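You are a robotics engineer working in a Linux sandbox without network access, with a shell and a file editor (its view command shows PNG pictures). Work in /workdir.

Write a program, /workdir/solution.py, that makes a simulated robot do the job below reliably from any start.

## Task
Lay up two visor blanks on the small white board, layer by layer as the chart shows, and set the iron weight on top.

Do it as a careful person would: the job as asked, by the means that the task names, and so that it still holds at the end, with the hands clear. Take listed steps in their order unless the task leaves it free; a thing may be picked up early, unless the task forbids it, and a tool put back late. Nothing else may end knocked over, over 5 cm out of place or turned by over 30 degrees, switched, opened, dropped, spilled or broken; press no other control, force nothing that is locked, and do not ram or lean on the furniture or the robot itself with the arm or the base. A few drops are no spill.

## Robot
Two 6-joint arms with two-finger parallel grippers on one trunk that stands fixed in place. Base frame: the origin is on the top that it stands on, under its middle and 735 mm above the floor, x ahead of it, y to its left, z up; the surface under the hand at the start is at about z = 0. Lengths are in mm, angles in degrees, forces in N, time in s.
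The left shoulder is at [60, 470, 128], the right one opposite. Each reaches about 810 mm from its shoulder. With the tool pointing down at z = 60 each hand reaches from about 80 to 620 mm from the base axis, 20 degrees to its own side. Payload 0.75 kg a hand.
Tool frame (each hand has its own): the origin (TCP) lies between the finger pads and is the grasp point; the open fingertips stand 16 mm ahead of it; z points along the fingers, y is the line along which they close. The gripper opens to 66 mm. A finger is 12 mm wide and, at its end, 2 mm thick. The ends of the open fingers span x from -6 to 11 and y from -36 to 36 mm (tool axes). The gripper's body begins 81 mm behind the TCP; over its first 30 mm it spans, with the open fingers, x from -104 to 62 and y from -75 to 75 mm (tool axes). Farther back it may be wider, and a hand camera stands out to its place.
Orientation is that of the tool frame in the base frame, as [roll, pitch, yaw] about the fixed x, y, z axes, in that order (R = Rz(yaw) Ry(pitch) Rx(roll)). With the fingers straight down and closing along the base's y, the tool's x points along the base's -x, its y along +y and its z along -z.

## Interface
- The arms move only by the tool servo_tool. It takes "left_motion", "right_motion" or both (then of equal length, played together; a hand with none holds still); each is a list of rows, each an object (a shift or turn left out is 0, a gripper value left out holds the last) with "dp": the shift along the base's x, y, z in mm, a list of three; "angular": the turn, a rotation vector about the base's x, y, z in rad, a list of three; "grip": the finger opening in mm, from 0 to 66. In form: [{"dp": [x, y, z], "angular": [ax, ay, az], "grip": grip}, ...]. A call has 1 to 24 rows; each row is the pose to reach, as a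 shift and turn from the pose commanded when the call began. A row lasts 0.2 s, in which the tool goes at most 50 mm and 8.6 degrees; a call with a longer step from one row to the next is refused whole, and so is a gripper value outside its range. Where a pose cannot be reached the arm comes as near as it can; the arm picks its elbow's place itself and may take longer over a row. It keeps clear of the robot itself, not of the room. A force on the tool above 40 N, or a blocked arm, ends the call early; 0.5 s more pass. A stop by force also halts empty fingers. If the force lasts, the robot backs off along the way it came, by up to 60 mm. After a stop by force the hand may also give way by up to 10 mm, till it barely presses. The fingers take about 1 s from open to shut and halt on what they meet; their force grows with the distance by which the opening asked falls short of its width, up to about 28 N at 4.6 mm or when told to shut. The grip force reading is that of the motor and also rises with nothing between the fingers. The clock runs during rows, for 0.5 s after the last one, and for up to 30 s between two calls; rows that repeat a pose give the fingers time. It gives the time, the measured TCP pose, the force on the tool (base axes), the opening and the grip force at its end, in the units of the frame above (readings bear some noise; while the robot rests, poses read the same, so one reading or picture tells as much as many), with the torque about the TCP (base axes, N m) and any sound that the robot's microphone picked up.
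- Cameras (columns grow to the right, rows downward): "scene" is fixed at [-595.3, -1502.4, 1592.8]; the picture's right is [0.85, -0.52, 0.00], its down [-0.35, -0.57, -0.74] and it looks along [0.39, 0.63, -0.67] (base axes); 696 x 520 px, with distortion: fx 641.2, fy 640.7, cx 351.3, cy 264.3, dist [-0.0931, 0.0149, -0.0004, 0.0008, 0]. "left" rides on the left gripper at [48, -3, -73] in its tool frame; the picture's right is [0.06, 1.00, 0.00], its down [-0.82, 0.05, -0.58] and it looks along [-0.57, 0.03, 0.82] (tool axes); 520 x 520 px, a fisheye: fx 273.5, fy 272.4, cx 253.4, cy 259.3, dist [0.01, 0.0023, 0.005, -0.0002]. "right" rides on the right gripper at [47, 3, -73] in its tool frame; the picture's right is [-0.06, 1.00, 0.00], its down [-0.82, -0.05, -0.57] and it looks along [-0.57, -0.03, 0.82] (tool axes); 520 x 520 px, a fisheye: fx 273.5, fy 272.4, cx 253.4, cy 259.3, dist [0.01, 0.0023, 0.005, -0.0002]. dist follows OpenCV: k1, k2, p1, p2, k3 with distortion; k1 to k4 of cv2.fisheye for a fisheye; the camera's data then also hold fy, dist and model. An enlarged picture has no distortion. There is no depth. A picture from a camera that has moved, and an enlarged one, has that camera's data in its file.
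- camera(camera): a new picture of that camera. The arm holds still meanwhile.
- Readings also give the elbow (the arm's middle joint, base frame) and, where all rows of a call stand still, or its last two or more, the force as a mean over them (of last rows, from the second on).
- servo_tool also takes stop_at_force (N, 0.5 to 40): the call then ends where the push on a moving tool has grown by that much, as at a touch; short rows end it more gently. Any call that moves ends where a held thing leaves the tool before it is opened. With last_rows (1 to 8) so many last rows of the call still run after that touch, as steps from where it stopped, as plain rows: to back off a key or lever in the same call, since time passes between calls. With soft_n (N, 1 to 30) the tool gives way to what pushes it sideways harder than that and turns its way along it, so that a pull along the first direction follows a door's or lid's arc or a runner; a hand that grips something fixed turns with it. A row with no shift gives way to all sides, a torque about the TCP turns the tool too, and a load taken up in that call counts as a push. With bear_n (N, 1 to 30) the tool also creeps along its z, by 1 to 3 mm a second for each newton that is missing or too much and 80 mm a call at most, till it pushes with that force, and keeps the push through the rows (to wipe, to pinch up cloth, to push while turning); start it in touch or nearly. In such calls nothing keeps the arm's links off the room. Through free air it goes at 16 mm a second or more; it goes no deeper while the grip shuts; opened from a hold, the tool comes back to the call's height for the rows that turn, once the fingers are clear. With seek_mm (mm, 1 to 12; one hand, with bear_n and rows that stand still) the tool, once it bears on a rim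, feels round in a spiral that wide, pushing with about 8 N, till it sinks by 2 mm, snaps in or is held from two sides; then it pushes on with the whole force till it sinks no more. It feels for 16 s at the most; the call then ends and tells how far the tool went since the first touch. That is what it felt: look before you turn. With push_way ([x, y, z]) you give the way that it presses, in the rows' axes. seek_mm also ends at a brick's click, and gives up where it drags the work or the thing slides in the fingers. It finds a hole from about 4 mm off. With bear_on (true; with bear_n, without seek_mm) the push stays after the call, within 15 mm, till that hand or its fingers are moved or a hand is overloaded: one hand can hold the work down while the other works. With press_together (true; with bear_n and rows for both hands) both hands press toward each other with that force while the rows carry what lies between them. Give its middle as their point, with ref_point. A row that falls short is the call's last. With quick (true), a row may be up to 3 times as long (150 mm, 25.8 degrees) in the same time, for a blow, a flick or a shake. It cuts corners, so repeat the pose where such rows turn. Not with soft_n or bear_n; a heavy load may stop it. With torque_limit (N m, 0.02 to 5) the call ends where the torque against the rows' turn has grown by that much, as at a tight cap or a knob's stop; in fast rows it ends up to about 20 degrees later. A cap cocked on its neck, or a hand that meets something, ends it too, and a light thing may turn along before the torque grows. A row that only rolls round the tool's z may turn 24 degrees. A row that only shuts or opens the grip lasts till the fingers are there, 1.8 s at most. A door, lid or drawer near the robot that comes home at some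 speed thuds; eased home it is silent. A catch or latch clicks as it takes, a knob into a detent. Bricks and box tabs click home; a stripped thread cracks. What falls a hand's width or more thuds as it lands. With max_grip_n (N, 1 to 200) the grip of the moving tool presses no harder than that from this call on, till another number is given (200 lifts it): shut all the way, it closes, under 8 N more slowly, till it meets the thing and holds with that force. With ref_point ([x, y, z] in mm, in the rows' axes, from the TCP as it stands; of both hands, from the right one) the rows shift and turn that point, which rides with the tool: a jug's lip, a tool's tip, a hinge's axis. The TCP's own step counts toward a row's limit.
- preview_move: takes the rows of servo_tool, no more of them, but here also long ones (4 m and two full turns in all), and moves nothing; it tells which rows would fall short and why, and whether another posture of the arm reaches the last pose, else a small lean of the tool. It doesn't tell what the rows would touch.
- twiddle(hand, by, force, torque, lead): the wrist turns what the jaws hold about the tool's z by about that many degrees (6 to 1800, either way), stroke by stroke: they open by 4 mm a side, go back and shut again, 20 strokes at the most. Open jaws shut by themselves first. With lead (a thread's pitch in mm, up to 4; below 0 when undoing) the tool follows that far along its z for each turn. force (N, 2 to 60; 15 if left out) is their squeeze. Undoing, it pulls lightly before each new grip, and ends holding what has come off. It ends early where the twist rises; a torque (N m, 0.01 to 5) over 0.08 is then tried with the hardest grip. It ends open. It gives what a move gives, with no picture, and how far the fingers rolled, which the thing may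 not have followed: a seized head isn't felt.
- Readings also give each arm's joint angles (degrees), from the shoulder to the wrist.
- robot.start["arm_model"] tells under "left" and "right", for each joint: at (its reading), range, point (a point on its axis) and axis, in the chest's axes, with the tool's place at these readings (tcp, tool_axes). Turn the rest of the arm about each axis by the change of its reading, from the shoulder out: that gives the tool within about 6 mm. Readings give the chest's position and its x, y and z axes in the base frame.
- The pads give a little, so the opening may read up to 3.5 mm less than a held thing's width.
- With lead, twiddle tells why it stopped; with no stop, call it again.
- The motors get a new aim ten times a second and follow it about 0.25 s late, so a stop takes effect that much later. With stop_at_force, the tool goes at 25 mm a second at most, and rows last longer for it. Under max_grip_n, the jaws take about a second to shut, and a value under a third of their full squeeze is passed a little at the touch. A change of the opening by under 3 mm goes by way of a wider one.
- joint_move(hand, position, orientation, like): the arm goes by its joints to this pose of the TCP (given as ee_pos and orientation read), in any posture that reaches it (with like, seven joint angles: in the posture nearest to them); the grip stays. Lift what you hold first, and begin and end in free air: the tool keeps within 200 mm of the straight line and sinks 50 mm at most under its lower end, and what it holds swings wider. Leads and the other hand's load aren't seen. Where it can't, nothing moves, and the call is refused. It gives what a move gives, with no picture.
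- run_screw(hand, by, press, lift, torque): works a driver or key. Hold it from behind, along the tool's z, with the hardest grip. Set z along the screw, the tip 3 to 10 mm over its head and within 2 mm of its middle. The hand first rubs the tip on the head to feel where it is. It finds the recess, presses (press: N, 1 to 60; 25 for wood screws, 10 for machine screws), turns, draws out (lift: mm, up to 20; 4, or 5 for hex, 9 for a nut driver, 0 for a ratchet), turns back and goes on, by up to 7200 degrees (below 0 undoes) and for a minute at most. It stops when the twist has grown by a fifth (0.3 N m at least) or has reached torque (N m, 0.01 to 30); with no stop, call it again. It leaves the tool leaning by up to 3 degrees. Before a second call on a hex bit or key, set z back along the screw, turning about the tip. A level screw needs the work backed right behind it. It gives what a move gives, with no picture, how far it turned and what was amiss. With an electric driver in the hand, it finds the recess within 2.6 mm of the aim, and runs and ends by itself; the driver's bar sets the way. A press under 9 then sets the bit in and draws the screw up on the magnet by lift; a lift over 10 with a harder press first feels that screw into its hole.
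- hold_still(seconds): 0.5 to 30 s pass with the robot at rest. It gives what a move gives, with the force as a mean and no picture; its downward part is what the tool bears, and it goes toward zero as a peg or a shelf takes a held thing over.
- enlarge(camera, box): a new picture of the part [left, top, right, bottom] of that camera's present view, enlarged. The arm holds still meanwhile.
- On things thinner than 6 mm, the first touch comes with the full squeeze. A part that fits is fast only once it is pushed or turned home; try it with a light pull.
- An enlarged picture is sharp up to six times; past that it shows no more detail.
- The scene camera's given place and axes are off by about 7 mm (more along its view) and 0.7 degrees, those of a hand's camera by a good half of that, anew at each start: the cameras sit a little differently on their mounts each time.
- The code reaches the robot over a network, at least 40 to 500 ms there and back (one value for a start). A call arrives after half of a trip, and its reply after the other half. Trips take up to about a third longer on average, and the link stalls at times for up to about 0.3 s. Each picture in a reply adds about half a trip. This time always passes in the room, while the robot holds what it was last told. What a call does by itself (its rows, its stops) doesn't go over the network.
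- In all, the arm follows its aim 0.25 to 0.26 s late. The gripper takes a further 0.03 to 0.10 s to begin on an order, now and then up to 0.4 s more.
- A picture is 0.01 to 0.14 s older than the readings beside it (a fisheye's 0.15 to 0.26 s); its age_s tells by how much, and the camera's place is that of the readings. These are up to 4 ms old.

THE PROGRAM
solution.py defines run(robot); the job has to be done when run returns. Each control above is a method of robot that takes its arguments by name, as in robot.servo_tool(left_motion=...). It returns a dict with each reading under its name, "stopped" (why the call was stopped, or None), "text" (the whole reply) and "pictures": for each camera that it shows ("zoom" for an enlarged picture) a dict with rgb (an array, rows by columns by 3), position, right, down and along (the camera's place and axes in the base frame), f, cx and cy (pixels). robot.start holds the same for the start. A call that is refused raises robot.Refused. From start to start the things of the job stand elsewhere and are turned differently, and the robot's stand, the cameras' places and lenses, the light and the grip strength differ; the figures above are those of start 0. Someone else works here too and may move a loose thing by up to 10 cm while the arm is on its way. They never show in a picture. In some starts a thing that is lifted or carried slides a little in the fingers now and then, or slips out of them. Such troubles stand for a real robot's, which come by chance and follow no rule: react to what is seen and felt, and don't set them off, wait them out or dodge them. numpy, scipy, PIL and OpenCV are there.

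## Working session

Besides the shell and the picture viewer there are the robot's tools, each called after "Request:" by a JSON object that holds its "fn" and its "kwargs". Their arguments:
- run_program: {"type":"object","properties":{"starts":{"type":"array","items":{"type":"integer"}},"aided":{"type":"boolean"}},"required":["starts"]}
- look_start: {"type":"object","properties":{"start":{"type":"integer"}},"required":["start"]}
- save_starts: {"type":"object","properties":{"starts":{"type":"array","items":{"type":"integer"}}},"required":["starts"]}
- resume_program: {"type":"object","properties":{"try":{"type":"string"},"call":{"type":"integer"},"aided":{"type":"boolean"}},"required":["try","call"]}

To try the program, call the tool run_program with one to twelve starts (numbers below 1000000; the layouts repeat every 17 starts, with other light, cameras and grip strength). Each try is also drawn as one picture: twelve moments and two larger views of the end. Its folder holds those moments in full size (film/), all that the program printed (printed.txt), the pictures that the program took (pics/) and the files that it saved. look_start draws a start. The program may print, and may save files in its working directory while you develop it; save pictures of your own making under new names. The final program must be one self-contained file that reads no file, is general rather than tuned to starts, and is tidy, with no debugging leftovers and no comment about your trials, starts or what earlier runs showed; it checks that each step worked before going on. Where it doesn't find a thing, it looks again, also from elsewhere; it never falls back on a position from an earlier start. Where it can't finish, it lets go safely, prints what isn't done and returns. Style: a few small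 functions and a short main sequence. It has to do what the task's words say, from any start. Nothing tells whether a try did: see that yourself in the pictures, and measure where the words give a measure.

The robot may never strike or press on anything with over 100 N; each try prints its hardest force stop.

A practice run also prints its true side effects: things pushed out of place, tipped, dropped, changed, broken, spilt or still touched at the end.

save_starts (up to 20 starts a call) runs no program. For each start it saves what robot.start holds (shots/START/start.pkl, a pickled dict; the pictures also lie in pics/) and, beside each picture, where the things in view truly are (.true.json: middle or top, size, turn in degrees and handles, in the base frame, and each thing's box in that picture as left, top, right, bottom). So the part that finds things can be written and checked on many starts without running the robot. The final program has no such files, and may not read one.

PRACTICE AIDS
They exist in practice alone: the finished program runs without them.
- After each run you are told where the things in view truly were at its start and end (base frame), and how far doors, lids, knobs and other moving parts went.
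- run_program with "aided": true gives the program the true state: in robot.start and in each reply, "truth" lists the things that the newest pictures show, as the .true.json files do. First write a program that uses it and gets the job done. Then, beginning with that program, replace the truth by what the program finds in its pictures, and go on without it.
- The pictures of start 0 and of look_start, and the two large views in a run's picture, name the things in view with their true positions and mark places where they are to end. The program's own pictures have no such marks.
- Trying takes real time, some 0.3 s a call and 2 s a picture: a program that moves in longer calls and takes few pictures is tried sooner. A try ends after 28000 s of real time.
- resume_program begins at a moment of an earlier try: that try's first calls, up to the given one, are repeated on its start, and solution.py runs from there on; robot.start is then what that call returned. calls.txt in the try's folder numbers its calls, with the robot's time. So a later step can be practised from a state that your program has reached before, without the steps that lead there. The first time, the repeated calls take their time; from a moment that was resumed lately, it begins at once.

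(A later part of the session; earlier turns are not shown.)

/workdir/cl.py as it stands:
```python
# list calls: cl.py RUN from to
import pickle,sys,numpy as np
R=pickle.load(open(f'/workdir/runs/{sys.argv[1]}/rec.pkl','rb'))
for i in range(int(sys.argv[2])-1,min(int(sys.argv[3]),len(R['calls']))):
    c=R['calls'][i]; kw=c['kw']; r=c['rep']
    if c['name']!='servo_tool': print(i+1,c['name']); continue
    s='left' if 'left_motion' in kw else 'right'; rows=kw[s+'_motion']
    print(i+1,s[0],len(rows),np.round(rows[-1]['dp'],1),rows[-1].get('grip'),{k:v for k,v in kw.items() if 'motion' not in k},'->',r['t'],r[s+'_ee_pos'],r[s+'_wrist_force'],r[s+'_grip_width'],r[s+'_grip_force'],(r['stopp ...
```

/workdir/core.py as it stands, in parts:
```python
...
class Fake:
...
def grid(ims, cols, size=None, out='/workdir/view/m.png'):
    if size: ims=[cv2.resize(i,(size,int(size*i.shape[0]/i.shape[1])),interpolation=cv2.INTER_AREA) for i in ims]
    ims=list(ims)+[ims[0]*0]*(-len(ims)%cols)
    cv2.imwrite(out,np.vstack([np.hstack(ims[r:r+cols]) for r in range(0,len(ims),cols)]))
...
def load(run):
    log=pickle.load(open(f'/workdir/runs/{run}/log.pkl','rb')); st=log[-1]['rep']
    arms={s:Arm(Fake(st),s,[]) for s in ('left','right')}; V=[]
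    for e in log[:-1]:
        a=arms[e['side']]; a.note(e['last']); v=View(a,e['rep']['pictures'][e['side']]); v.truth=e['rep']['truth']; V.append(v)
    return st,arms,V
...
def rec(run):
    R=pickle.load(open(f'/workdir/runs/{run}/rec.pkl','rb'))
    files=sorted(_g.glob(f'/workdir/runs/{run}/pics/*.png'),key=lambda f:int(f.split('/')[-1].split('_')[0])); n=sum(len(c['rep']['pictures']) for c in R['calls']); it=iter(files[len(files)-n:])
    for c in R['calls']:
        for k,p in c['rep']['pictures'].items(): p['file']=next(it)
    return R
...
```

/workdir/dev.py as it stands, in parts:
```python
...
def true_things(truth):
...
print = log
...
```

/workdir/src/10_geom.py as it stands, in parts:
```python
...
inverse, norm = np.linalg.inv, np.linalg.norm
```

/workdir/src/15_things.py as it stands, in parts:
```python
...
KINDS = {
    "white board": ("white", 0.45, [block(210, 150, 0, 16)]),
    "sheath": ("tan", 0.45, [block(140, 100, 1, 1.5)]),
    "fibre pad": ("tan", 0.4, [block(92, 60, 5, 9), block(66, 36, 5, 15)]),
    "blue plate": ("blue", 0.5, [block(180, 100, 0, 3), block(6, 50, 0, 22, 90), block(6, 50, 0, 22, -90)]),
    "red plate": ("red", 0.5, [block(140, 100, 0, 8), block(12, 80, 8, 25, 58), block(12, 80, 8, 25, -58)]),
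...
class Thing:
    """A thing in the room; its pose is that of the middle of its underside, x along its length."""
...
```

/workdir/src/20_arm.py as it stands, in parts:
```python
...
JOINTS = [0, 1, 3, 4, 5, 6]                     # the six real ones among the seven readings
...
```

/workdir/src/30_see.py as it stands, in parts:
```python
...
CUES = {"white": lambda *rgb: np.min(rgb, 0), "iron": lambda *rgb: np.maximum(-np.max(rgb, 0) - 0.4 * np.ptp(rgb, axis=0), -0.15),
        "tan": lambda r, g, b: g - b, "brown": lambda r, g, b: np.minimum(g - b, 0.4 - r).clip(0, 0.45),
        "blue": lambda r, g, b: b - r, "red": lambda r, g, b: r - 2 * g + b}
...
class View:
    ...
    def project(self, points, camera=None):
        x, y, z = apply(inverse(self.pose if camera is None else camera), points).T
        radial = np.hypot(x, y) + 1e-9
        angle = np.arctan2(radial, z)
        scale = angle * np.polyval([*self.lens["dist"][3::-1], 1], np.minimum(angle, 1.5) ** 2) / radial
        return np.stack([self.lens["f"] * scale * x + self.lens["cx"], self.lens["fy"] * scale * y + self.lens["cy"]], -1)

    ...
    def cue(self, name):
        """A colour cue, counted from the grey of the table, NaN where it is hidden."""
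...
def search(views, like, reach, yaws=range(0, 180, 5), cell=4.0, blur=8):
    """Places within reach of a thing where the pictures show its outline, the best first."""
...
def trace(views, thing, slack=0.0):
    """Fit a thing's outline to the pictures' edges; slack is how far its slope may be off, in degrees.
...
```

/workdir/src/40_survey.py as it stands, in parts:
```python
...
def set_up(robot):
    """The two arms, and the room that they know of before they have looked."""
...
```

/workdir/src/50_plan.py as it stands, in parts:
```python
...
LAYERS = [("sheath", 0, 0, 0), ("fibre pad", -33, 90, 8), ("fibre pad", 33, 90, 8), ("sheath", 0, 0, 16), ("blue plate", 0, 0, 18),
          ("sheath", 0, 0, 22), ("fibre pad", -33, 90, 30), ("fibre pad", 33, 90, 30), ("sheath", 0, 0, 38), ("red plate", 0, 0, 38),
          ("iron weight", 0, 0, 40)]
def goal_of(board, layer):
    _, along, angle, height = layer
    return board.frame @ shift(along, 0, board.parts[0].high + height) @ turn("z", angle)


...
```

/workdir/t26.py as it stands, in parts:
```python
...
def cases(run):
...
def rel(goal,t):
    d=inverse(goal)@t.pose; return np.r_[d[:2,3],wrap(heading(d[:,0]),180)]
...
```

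Request:
{"fn": "resume_program", "kwargs": {"try": "028_start19", "call": 138, "aided": true}}

```text
start 19: the program ran to its end; ended at 441 s after 35 calls; force stops 0; side effects: none; picture: runs/029_start19/film.png
truly, at the start (base frame, mm): sheath piece middle [255.0, 245.0, 7.0], its own corners [[305.0, 176.0, 12.0], [305.0, 315.0, 12.0], [207.0, 316.0, 1.0], [206.0, 174.0, 1.0]], 100% lying open; sheath piece middle [255.0, 415.0, 7.0], its own corners [[305.0, 345.0, 12.0], [304.0, 485.0, 12.0], [205.0, 485.0, 1.0], [204.0, 344.0, 1.0]], 100% lying open; sheath piece middle [395.0, 245.0, 7.0], its own corners [[445.0, 174.0, 12.0], [443.0, 315.0, 12.0], [346.0, 315.0, 1.0], [346.0, 175.0, 1.0]], 100% lying open; sheath piece middle [395.0, 415.0, 7.0], its own corners [[445.0, 345.0, 12.0], [444.0, 485.0, 12.0], [344.0, 486.0, 1.0], [344.0, 345.0, 1.0]], 100% lying open; fibre pad middle [430.0, 110.0, 7.0]; fibre pad middle [430.0, 15.0, 7.0]; fibre pad middle [430.0, -80.0, 7.0]; fibre pad middle [405.0, -176.0, 7.0]; blue parting plate middle [119.0, -181.0, 11.0], turned 138.0 degrees; red press plate middle [425.0, -345.0, 13.0], turned 93.0 degrees; iron weight middle [214.0, -343.0, 23.0], turned -71.0 degrees; small white board middle [275.0, 40.0, 8.0], turned -90.0 degrees; layer chart middle [581.0, 53.0, 133.0], turned -89.0 degrees
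truly, at the end (base frame, mm): sheath piece middle [279.0, 41.0, 17.0], its own corners [[336.0, -23.0, 17.0], [323.0, 114.0, 17.0], [225.0, 107.0, 17.0], [236.0, -33.0, 17.0]], 100% lying open; sheath piece middle [269.0, 34.0, 34.0], its own corners [[323.0, -33.0, 34.0], [315.0, 107.0, 35.0], [216.0, 101.0, 33.0], [222.0, -37.0, 32.0]], 100% lying open; sheath piece middle [395.0, 245.0, 7.0], its own corners [[445.0, 174.0, 12.0], [443.0, 315.0, 12.0], [346.0, 315.0, 1.0], [346.0, 175.0, 1.0]], 100% lying open; sheath piece middle [395.0, 415.0, 7.0], its own corners [[445.0, 345.0, 12.0], [444.0, 485.0, 12.0], [344.0, 486.0, 1.0], [344.0, 345.0, 1.0]], 100% lying open; fibre pad middle [430.0, 110.0, 7.0]; fibre pad middle [274.0, 75.0, 25.0]; fibre pad middle [430.0, -80.0, 7.0]; fibre pad middle [277.0, 9.0, 25.0]; blue parting plate middle [119.0, -181.0, 11.0], turned 138.0 degrees; red press plate middle [425.0, -345.0, 13.0], turned 93.0 degrees; iron weight middle [214.0, -343.0, 23.0], turned -71.0 degrees; small white board middle [275.0, 40.0, 8.0], turned -90.0 degrees; layer chart middle [581.0, 53.0, 133.0], turned -89.0 degrees
```

```bash
cd /workdir; cat runs/029*/dev.txt | sed 's/\.0//g; s/, /,/g'
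```

```text
TAKE sheath left [254.9 414.6   5.9] (-62,42,2) -45 45 38
   fit 4 sheath 10 moved [0.8 0.4] -0.3 err sheath [-0.1  0.6  0.4] -0.3
   under 10 tip [290.3 471.1   8.6] w 21.6 [-6.5,-2.3,0.6] 0 
   shut 13 tip [288.4 469.   19. ] w 1.6 [2.9,1.2,-0.5] 28 
   up 15 tip [239.2 419.8 184.6] w 1.6 [-0.1,-0.2,-5.9] 27.8 
45 [(np.float64(0.8074350907316679),np.float64(15.972802995378037)),(np.float64(23.775784411599243),np.float64(83.46553966940051)),(np.float64(6369282594258084),np.float64(126.4974110065832)),(np.float64(6369282594258084),np.float64(171.4974110065832))]
tip [-20.  -5. 165.] [[67,47,80],[-26,-3,170],[-49,-76,108],[37,-22,11]] [[-35,0,-7],[32,3,-7]]
tip [-16.  -3. 129.] [[91,32,63],[-22,-2,133],[-33,-86,82],[39,-20,-1]] [[-35,0,-7],[32,3,-7]]
tip [-26.   7. 115.] [[87,37,60],[-32,9,119],[-37,-81,77],[39,-20,-1]] [[-35,0,-7],[32,3,-7]]
tip [-35.  14. 100.] [[85,38,60],[-41,16,104],[-43,-76,69],[39,-20,-1]] [[-35,0,-7],[32,3,-7]]
tip [-44.  25.  85.] [[79,45,56],[-50,26,90],[-49,-68,64],[39,-20,-1]] [[-35,0,-7],[32,3,-7]]
tip [-49.  29.  63.] [[73,50,16],[-55,31,67],[-62,-57,23],[72,-48,-11]] [[-35,0,-7],[32,3,-7]]
tip [-55.  34.  41.] [[72,50,8],[-61,36,45],[-63,-55,10],[74,-50,-6]] [[-35,0,-7],[32,3,-7]]
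tip [-59.  40.  17.] [[70,52,3],[-66,43,21],[-66,-53,1],[73,-49,1]] [[-35,0,-7],[31,3,-7]]
tip [-55.  34.  22.] [[73,48,4],[-65,40,21],[-62,-58,1],[77,-52,-3]] [[-35,0,-7],[31,3,-7]]
tip [-76.  55.  13.] [[73,49,2],[-67,42,3],[-61,-58,1],[77,-52,0]] [[-35,0,-7],[31,3,-7]]
```

```bash
cd /workdir; cat > t31.py <<'EOF'
exec(open('/workdir/t26.py').read().split("if __name__")[0])
CUES['light']=lambda r,g,b: np.minimum(g-b, r+0.25)
ims=[]
for p in sys.argv[1:]:
    for d in sorted(_g.glob(f'/workdir/runs/{p}*')):
      for c in cases(d.split('/')[-1]):
        if c['layer'] not in (3,8): continue
        v=c['over']; g=goal_of(c['board'],LAYERS[c['layer']]); tg=goal_of(c['tb'],LAYERS[c['layer']])
        u=min([u for u in true_things(v.truth) if u.kind=='sheath'],key=lambda u:norm((u.place-tg[:3,3]-[0,0,4])*[1,1,6]))
        out=[]
        for cue in('tan','light'):
            KINDS['sheath']=(cue,)+KINDS['sheath'][1:]
            t,sh,_=trace([v],Thing('sheath',g)); out.append('%s %.2f %s'%(cue,sh,(rel(g,t)-rel(tg,u)).round()))
            S=search([v],Thing('sheath',g),60)
            if S:
                t,sh,_=trace([v],S[0]); out.append('S %.2f %.2f %s'%(S[0].score,sh,(rel(g,t)-rel(tg,u)).round()))
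        print(c['run'][4:],c['layer'],' | '.join(out))
        px=v.project(g[None,:3,3])[0].astype(int); im=np.pad(np.nan_to_num(60+200*v.cue('light')).clip(0,255).astype(np.uint8),150)
        ims.append(im[px[1]+30:px[1]+270,px[0]+30:px[0]+270])
grid(ims,6)
EOF
python3 t31.py 026 028
```

```text
start13 3 tan 1.00 [-1. -2. -0.] | S 0.94 1.00 [-1. -2. -0.] | light 0.96 [-2. -2. -0.] | S 0.57 0.96 [-2. -2. -0.]
start13 8 tan 0.68 [ 2. -1. -0.] | S 0.94 0.68 [ 2. -1. -0.] | light 0.64 [ 1. -3. -0.] | S 0.78 0.66 [ 1. -3. -0.]
start4 3 tan 0.89 [ 1.  1. -1.] | S 0.94 0.89 [ 1.  1. -1.] | light 0.96 [ 2.  1. -1.] | S 0.87 0.96 [ 2.  1. -1.]
start4 8 tan 0.75 [ 1.  1. -1.] | S 0.92 0.77 [ 1.  1. -1.] | light 0.80 [-0. -1.  0.] | S 0.92 0.80 [-0. -1.  0.]
start7 3 tan 0.96 [1. 0. 0.] | S 0.97 0.96 [1. 0. 0.] | light 0.91 [ 1. -0.  1.] | S 0.79 0.91 [ 1. -0.  1.]
start7 8 tan 0.65 [1. 1. 0.] | S 0.95 0.65 [1. 1. 0.] | light 0.82 [ 1. -0.  0.] | S 0.84 0.82 [ 1. -0.  0.]
start8 3 tan 0.95 [-1. -0.  1.] | S 0.99 0.95 [-1. -0.  1.] | light 0.96 [-1.  0.  1.] | S 0.79 0.96 [-1.  0.  1.]
start8 8 tan 0.84 [ 1. -4. -0.] | S 0.96 0.84 [ 1. -4. -0.] | light 0.88 [ 1. -3. -0.] | S 0.92 0.88 [ 1. -3. -0.]
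start17 3 tan 0.96 [ 0. -1. -1.] | S 0.98 0.96 [ 0. -1. -1.] | light 0.98 [-1. -1. -1.] | S 0.59 0.98 [-1. -1. -1.]
start17 8 tan 0.82 [ 1.  0. -0.] | S 0.97 0.82 [ 1.  0. -0.] | light 0.80 [ 1. -0. -0.] | S 0.87 0.80 [ 1. -0. -0.]
start19 3 tan 0.91 [ 1.  0. -0.] | S 0.98 0.91 [ 1.  0. -0.] | light 0.95 [-1.  0. -0.] | S 0.69 0.93 [-1.  0. -0.]
start19 8 tan 0.75 [ 0.  2. -1.] | S 0.95 0.75 [ 0.  2. -1.] | light 0.86 [-0.  1. -1.] | S 0.73 0.88 [-0.  1. -1.]
start21 3 tan 0.30 [ 8. -2. 16.] | S 0.74 0.68 [-0.  0. -0.] | light 0.88 [-0. -0.  0.] | S 0.91 0.96 [-0.  0. -0.]
start21 3 tan 0.59 [-1.  1. -1.] | S 0.55 0.59 [-1.  1. -1.] | light 0.64 [ 0.  0. -0.] | S 0.55 0.59 [-19.  -3. -26.]
start9 3 tan 0.68 [ 3. -2.  0.] | S 0.85 0.68 [ 3. -2.  0.] | light 0.98 [ 2. -2. -0.] | S 0.71 0.98 [ 2. -2. -0.]
start9 8 tan 0.62 [ 3. -1. -0.] | S 0.91 0.61 [ 3. -1. -0.] | light 0.68 [ 3. -2. -1.] | S 0.85 0.68 [ 3. -2. -1.]
```

View /workdir/view/m.png

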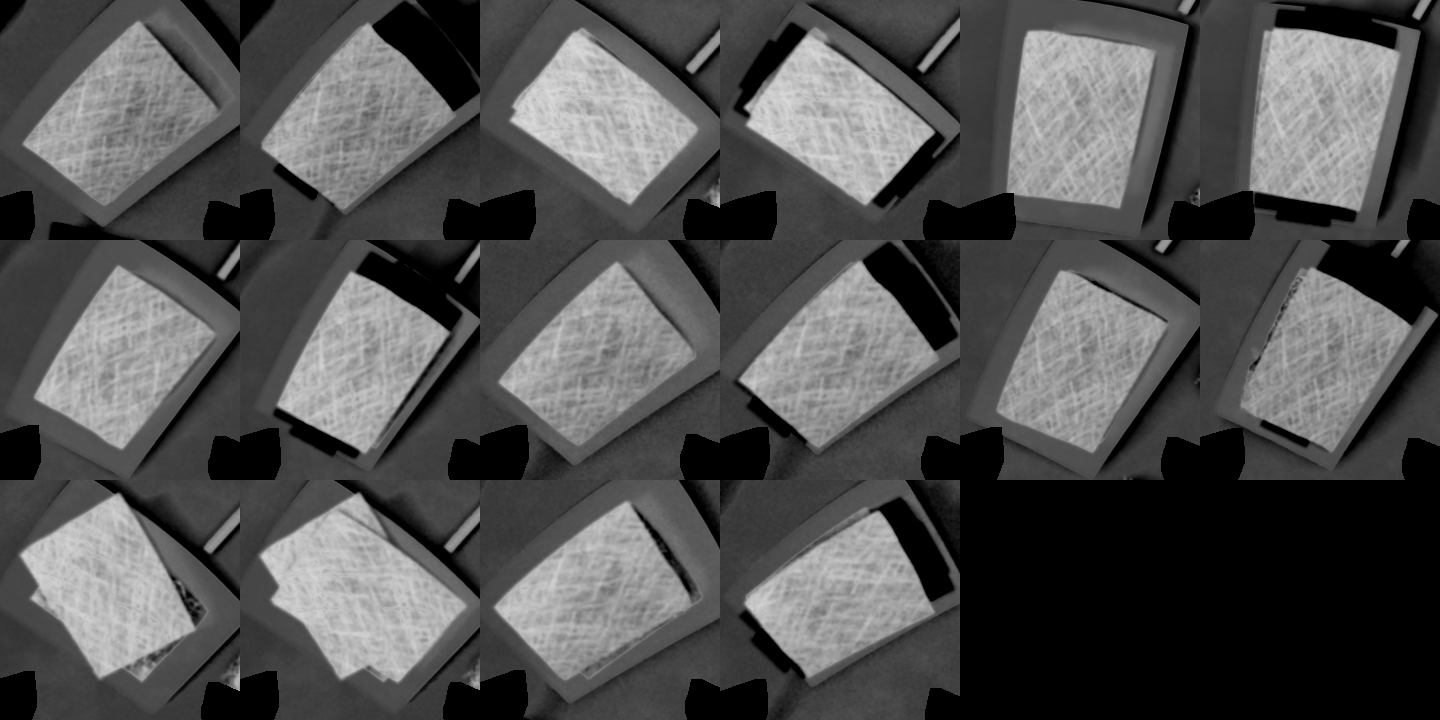

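```bash
cd /workdir; grep -A16 "LAYER 2" runs/028_start22/dev.txt | cut -c1-170; python3 - <<'EOF'
import re
t=open('/workdir/runs/028_start22/dev.txt').read().split('LAYER 2')[1]
print(re.search(r'fit (\d+)',t).group(1))
EOF
grep -h -A4 "TAKE fibre" runs/02[68]*/dev.txt | grep -E "TAKE|down|shut|up " | sed -E 's/\[[^]]*,[^]]*\]//; s/ +/ /g' | awk '/TAKE/{printf "\n%s l%s", $4, $NF} /down|shut|up /{gsub(/\]/,""); gsub(/\[ /,"["); printf " | %s z%s w%s", $1,$6,$8}' | head -50
```

```text
LAYER 2
TAKE fibre pad right [426. -84.   0.] (0, 0, 2.0) 0 180 10
   fit 124 fibre pad 0.78 moved [-0.7 -0.8] 4.9 err fibre  [-3.7 -3.5 -0. ] 0.3
   down 129 tip [426.4 -82.7   3.8] w 65.8 [-1.7, -1.2, -4.6] 0.1 
   shut 130 tip [426.6 -81.2   8. ] w 1.3 [-0.9, -1.1, -2.8] 13.9 
   up 131 tip [424.3 -83.1  77.1] w 1.3 [-0.8, -0.9, -4.9] 14.4 
Trying again: the right hand holds nothing
   fit 138 fibre pad 0.58 moved [ 1.8 -1.7] 2.0 err fibre  [17.9  2.6 -7.4] 24.6
   SEEN [-98.8 -82.7 -24. ] 76.5 TRUE off goal [ 1.4 68.6 -6. ] yaw -0.3 tilt 0.0
TAKE fibre pad right [363.  -37.9  -0. ] (0, 0, 2.0) 0 0 -10
   fit 142 fibre pad 0.53 moved [-4.9  7. ] -4.3 err fibre  [23.  -4.3 -7.1] 20.3
   down 146 tip [368.4 -44.    1.7] w 65.8 [-8.4, -9.2, 0.5] 0.5 
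   shut 147 tip [371.4 -43.4   3. ] w 1.1 [-5.9, -7.8, 1.1] 9.9 
Trying again: the right hand holds nothing
   fit 154 fibre pad 0.81 moved [24.  -8.2] 20.3 err fibre  [ -1.4  -1.  -14. ] -3.9
   SEEN [-92.5 -62.7 -24. ] -87.6 TRUE off goal [ 1.4 68.6 -6. ] yaw -0.3 tilt 0.0
No way to move the fibre pad
124

right l10 | down z1.2 w65.7 | shut z1.3 w4.2 | up z80.1 w4.2
right l-20 | down z2.2 w65.9 | shut z2.2 w4.8 | up z76. w4.8
right l-20 | down z3. w65.9 | shut z2.3 w5.1 | up z79.3 w4.8
left l-20 | down z2.6 w65.5 | shut z2.9 w6.5 | up z78.8 w6.1
left l10 | down z2.6 w65.7 | shut z0.4 w7.3 | up z78.8 w4.4
left l10 | down z1.1 w65.7 | shut z1.3 w3.4 | up z76.1 w3.4
right l-40 | down z4.5 w65.9 | shut z4.6 w6.3 | up z82.8 w6.3
left l0 | down z1.4 w65.9 | shut z-0.1 w5.0 | up z79.1 w5.0
right l10 | down z2.6 w65.6 | shut z2.7 w10.4 | up z81.1 w4.0
right l10 | down z2.7 w65.8 | shut z3. w36.0 | up z73.6 w3.2
left l-20 | down z2.9 w66.0 | shut z2.3 w8.4 | up z76. w5.0
left l-10 | down z1.7 w65.8 | shut z1.5 w11.6 | up z77.9 w5.0
left l10 | down z1.9 w65.9 | shut z-1. w3.7 | up z80.1 w4.1
left l-30 | down z4.2 w65.9 | shut z3.9 w5.9 | up z77.4 w5.9
right l20 | down z2.5 w65.9 | shut z3.3 w5.2 | up z77.3 w5.2
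left l10 | down z4.3 w65.5 | shut z6.9 w4.8 | up z76.2 w4.8
right l-10 | down z1.2 w66.0 | shut z1.1 w5.5 | up z77.2 w4.9
right l10 | down z1.1 w66.0 | shut z-0.2 w5.8 | up z79.3 w3.8
right l20 | down z1.5 w65.8 | shut z1.2 w6.2 | up z76.8 w6.0
left l-5.0 | down z1.7 w66.0 | shut z1.8 w3.6 | up z75.6 w3.5
right l10 | down z1.9 w66.0 | shut z2.2 w4.4 | up z78.9 w4.8
left l10 | down z1.6 w65.6 | shut z1.8 w5.6 | up z79.9 w5.2
right l20 | down z3.5 w66.0 | shut z2.8 w16.4 | up z78.8 w5.6
left l20 | down z3. w66.0 | shut z3.2 w7.6 | up z80.8 w5.2
left l10 | down z1.7 w66.0 | shut z0.9 w3.6 | up z78.1 w3.6
left l10 | down z2.8 w66.0 | shut z1.4 w6.5 | up z74.2 w5.3
left l-10 | down z1.3 w65.8 | shut z1.4 w10.4 | up z79. w2.4
right l-40 | down z4.7 w66.0 | shut z4.5 w7.0 | up z84.2 w6.0
right l10 | down z1.2 w66.0 | shut z-0. w5.3 | up z82.5 w5.2
right l10 | down z3.8 w65.8 | shut z8. w1.3 | up z77.1 w1.3
right l-10 | down z1.7 w65.8 | shut z3. w1.1
right l10 | down z2.2 w66.0 | shut z1.9 w5.8 | up z76.5 w3.6
right l10 | down z2.1 w65.5 | shut z2.1 w9.4 | up z73.1 w5.0
left l20 | down z2.3 w65.8 | shut z2. w5.3 | up z75.3 w4.8
left l10 | down z1.8 w66.0 | shut z1.6 w7.0 | up z76.8 w2.6
```

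```bash
cd /workdir; python3 cl.py 028_start22 122 134; python3 - <<'EOF'
exec(open('/workdir/core.py').read())
R=rec('028_start22')
for i in range(122,131):
    c=R['calls'][i]
    if c['name']=='servo_tool': print(i+1,'aim',c['aims'][1],'q',np.array(c['rep']['right_joint angles'])[JOINTS])
# how many reach rounds are used, in all runs
import collections
EOF
grep -n "note\b" dev.py | head -2; python3 t13.py 028_start22 124: 138: 142: 154: | tail -3
```

```text
122 r 8 [-22.5  94.5 -73.2] 66.0 {} -> 287.0 [415.9, -86.5, 92.8] [-9.0, -11.0, -1.3] 65.8 0.1 
123 r 5 [  0.7   2.6 -48.8] None {} -> 288.6 [418.7, -80.1, 49.2] [3.0, 2.4, 3.3] 65.8 0.1 
124 camera
125 r 8 [  4.6  -4.4 -28.3] 66.0 {} -> 290.9 [421.8, -83.8, 20.3] [1.8, 3.3, 3.3] 65.8 0.0 
126 r 1 [-2.   7.1  5.9] None {} -> 291.7 [419.3, -80.1, 21.0] [-8.5, -10.7, -0.5] 65.8 0.0 
127 r 1 [ 2.7 -3.3 12.2] None {} -> 292.5 [420.7, -81.8, 18.8] [9.3, 9.7, -0.5] 65.8 0.1 
128 r 1 [-1.2  0.4  2.7] None {} -> 293.3 [420.5, -83.5, 18.1] [10.3, 10.8, -1.3] 65.8 0.1 
129 r 1 [0.1 5.5 8. ] None {} -> 294.1 [419.7, -81.2, 23.0] [-1.7, -1.2, -4.6] 65.8 0.1 
130 r 7 [0. 0. 0.] 0.0 {'max_grip_n': 10} -> 300.2 [419.9, -79.4, 27.5] [-0.9, -1.1, -2.8] 1.3 13.9 
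131 r 10 [-3.2 -4.6 73.9] None {} -> 302.8 [416.6, -81.2, 96.1] [-0.8, -0.9, -4.9] 1.3 14.4 
132 r 24 [-56.6  48.1  -7.8] None {} -> 308.2 [362.5, -33.6, 104.6] [-5.2, -7.3, -2.6] 0.0 5.7 
133 r 4 [0. 0. 0.] 0.0 {} -> 309.6 [362.3, -33.2, 104.8] [-1.0, -2.7, -0.3] 0.0 6.8 
134 r 7 [0. 0. 0.] 22.0 {'max_grip_n': 200} -> 312.0 [361.7, -32.3, 105.1] [-3.2, -4.1, -2.4] 22.0 0.2 
123 aim [  48.7    32.16   67.66   -3.74   73.7  -122.9 ] q [  48.8   35.2   72.5   -4.    65.9 -121.5]
125 aim [  49.     34.96   72.42   -4.43   65.86 -120.89] q [  48.2   36.7   75.9   -4.1   60.3 -126. ]
126 aim [  48.22   36.52   75.43   -4.33   60.63 -126.05] q [  48.7   37.1   75.    -4.1   61.2 -126.1]
127 aim [  48.78   36.57   74.15   -3.99   61.46 -126.2 ] q [  48.3   37.1   75.4   -3.7   60.6 -126.6]
128 aim [  48.23   34.49   75.56   -3.69   60.44 -126.26] q [  48.4   36.8   76.1   -4.3   60.  -125.6]
129 aim [  48.57   34.15   75.66   -4.35   60.6  -125.31] q [  48.4   36.7   75.2   -3.6   61.1 -126.6]
130 aim [  48.68   34.1    74.17   -3.5    61.61 -126.36] q [  48.5   36.4   74.9   -3.6   61.4 -126.6]
131 aim [  48.68   34.1    74.17   -3.5    61.61 -126.36] q [  48.5   31.9   69.    -2.8   72.2 -127.8]
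68:def note(tag, arm):
```

View /workdir/view/m.png

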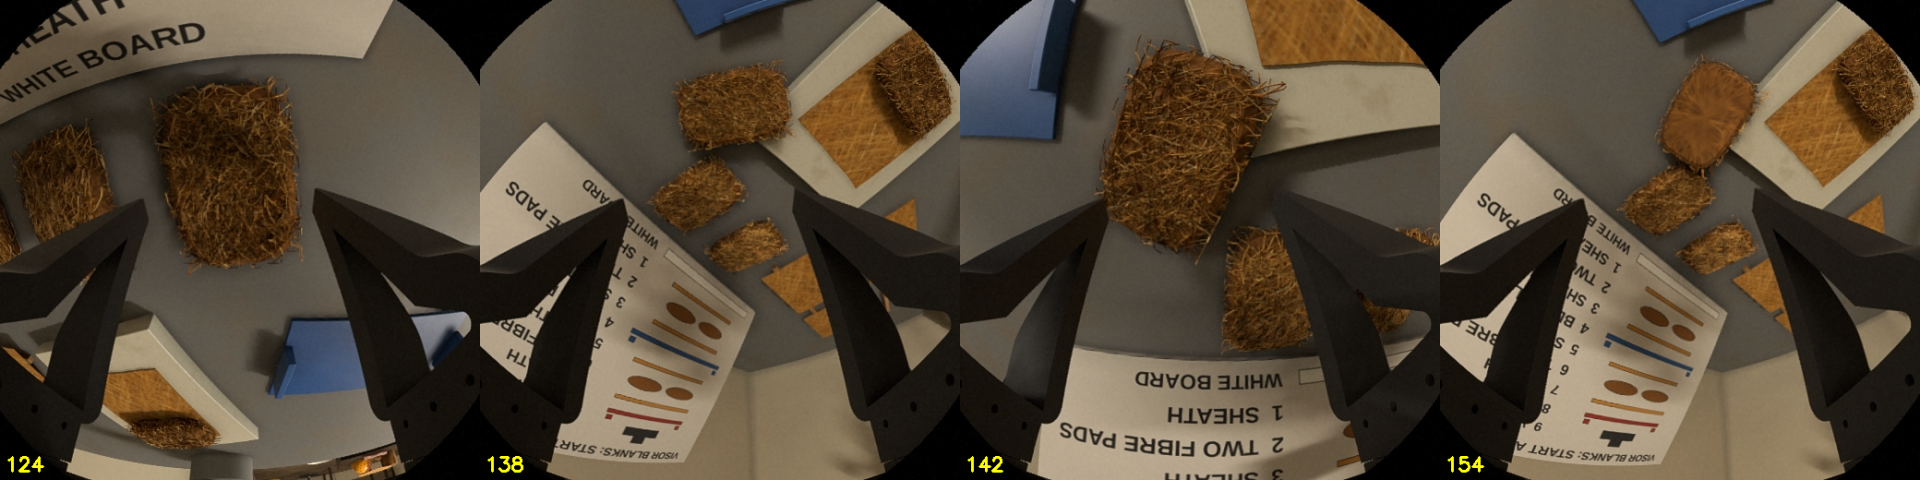

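```bash
cd /workdir; cat > t32.py <<'EOF'
exec(open('/workdir/core.py').read())
import sys
for p in sys.argv[1:]:
  for d in sorted(_g.glob(f'/workdir/runs/{p}*')):
    R=pickle.load(open(d+'/rec.pkl','rb')); C=R['calls']; arms,_=set_up(Fake(R['start']))
    for k,side in enumerate(('left','right')):
        rows=[]; prev=None
        for i,c in enumerate(C[:-1]):
            if c['name']=='servo_tool' and side+'_motion' in c['kw'] and not c['rep']['stopped']:
                q=np.array(c['rep'][side+'_joint angles'])[JOINTS]; aim=C[i+1]['aims'][k]; n=len(c['kw'][side+'_motion'])
                if prev is not None and 3<=n<=12: rows.append((aim-q,q-prev,q))
                prev=q
        if len(rows)<10: continue
        E,D,Q=(np.array(x) for x in zip(*rows)); out=[]
        for j in range(6):
            m=np.abs(D[:,j])>0.8
            if m.sum()<6: out.append('   -   '); continue
            A=np.c_[np.sign(D[m,j]),np.ones(m.sum())]
            if j in(1,2,4): A=np.c_[A,np.sin(np.radians(Q[m,1])),np.sin(np.radians(Q[m,1]+Q[m,2])),np.sin(np.radians(Q[m,1]+Q[m,2]+Q[m,4]))]
            f=least_squares(lambda x:A@x-E[m,j],np.zeros(A.shape[1]),loss='soft_l1',f_scale=.1)
            out.append('%.2f(%.2f)'%(f.x[0],np.median(np.abs(f.fun))))
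        print(d.split('/')[-1],side[0],len(rows),' '.join(out))
EOF
python3 t32.py 026 028
```

```text
026_start13 l 60 0.19(0.08) 0.98(0.11) 0.58(0.24) 0.32(0.17) 0.31(0.15) 0.24(0.15)
026_start13 r 89 0.14(0.14) 1.06(0.20) 0.48(0.17) 0.20(0.19) 0.21(0.18) 0.30(0.20)
026_start4 l 88 0.18(0.07) 1.04(0.13) 0.53(0.12) 0.12(0.13) 0.25(0.15) 0.22(0.16)
026_start4 r 77 0.14(0.18) 0.74(0.15) 0.43(0.13) 0.13(0.13) 0.21(0.11) 0.21(0.17)
026_start7 l 69 0.18(0.04) 1.14(0.10) 0.53(0.11) 0.22(0.17) 0.19(0.13) 0.23(0.12)
026_start7 r 55 0.13(0.04) 1.17(0.12) 0.48(0.15) 0.16(0.14) 0.30(0.16) 0.18(0.04)
026_start8 l 84 0.16(0.06) 1.02(0.10) 0.57(0.14) 0.18(0.14) 0.26(0.12) 0.28(0.14)
026_start8 r 38 0.19(0.08) 1.00(0.12) 0.51(0.12) 0.21(0.23) 0.30(0.11) 0.21(0.19)
028_start17 l 59 0.15(0.08) 1.07(0.10) 0.54(0.24) 0.29(0.09) 0.25(0.14) 0.22(0.12)
028_start17 r 62 0.07(0.11) 1.08(0.14) 0.52(0.14) 0.16(0.15) 0.34(0.13) 0.28(0.18)
028_start19 l 71 0.13(0.06) 0.98(0.12) 0.55(0.17) 0.20(0.15) 0.28(0.16) 0.17(0.10)
028_start19 r 66 0.23(0.05) 1.00(0.19) 0.52(0.14) 0.22(0.17) 0.30(0.12) 0.24(0.08)
028_start21 l 110 0.15(0.10) 0.98(0.14) 0.56(0.15) 0.18(0.23) 0.28(0.13) 0.30(0.17)
028_start21 r 26 0.22(0.13) 0.99(0.08) 0.67(0.07) 0.43(0.19) 0.28(0.13) 0.24(0.29)
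028_start22 l 20 0.17(0.07) 1.07(0.10) 0.60(0.06) 0.32(0.07) 0.18(0.12) 0.27(0.14)
028_start22 r 34 0.16(0.05) 1.24(0.08) 0.59(0.12) 0.01(0.10) 0.24(0.19) 0.24(0.12)
028_start9 l 70 0.16(0.08) 1.12(0.18) 0.46(0.11) 0.22(0.17) 0.22(0.11) 0.20(0.13)
028_start9 r 59 0.14(0.09) 1.18(0.14) 0.56(0.15) 0.17(0.10) 0.24(0.13) 0.26(0.14)
```

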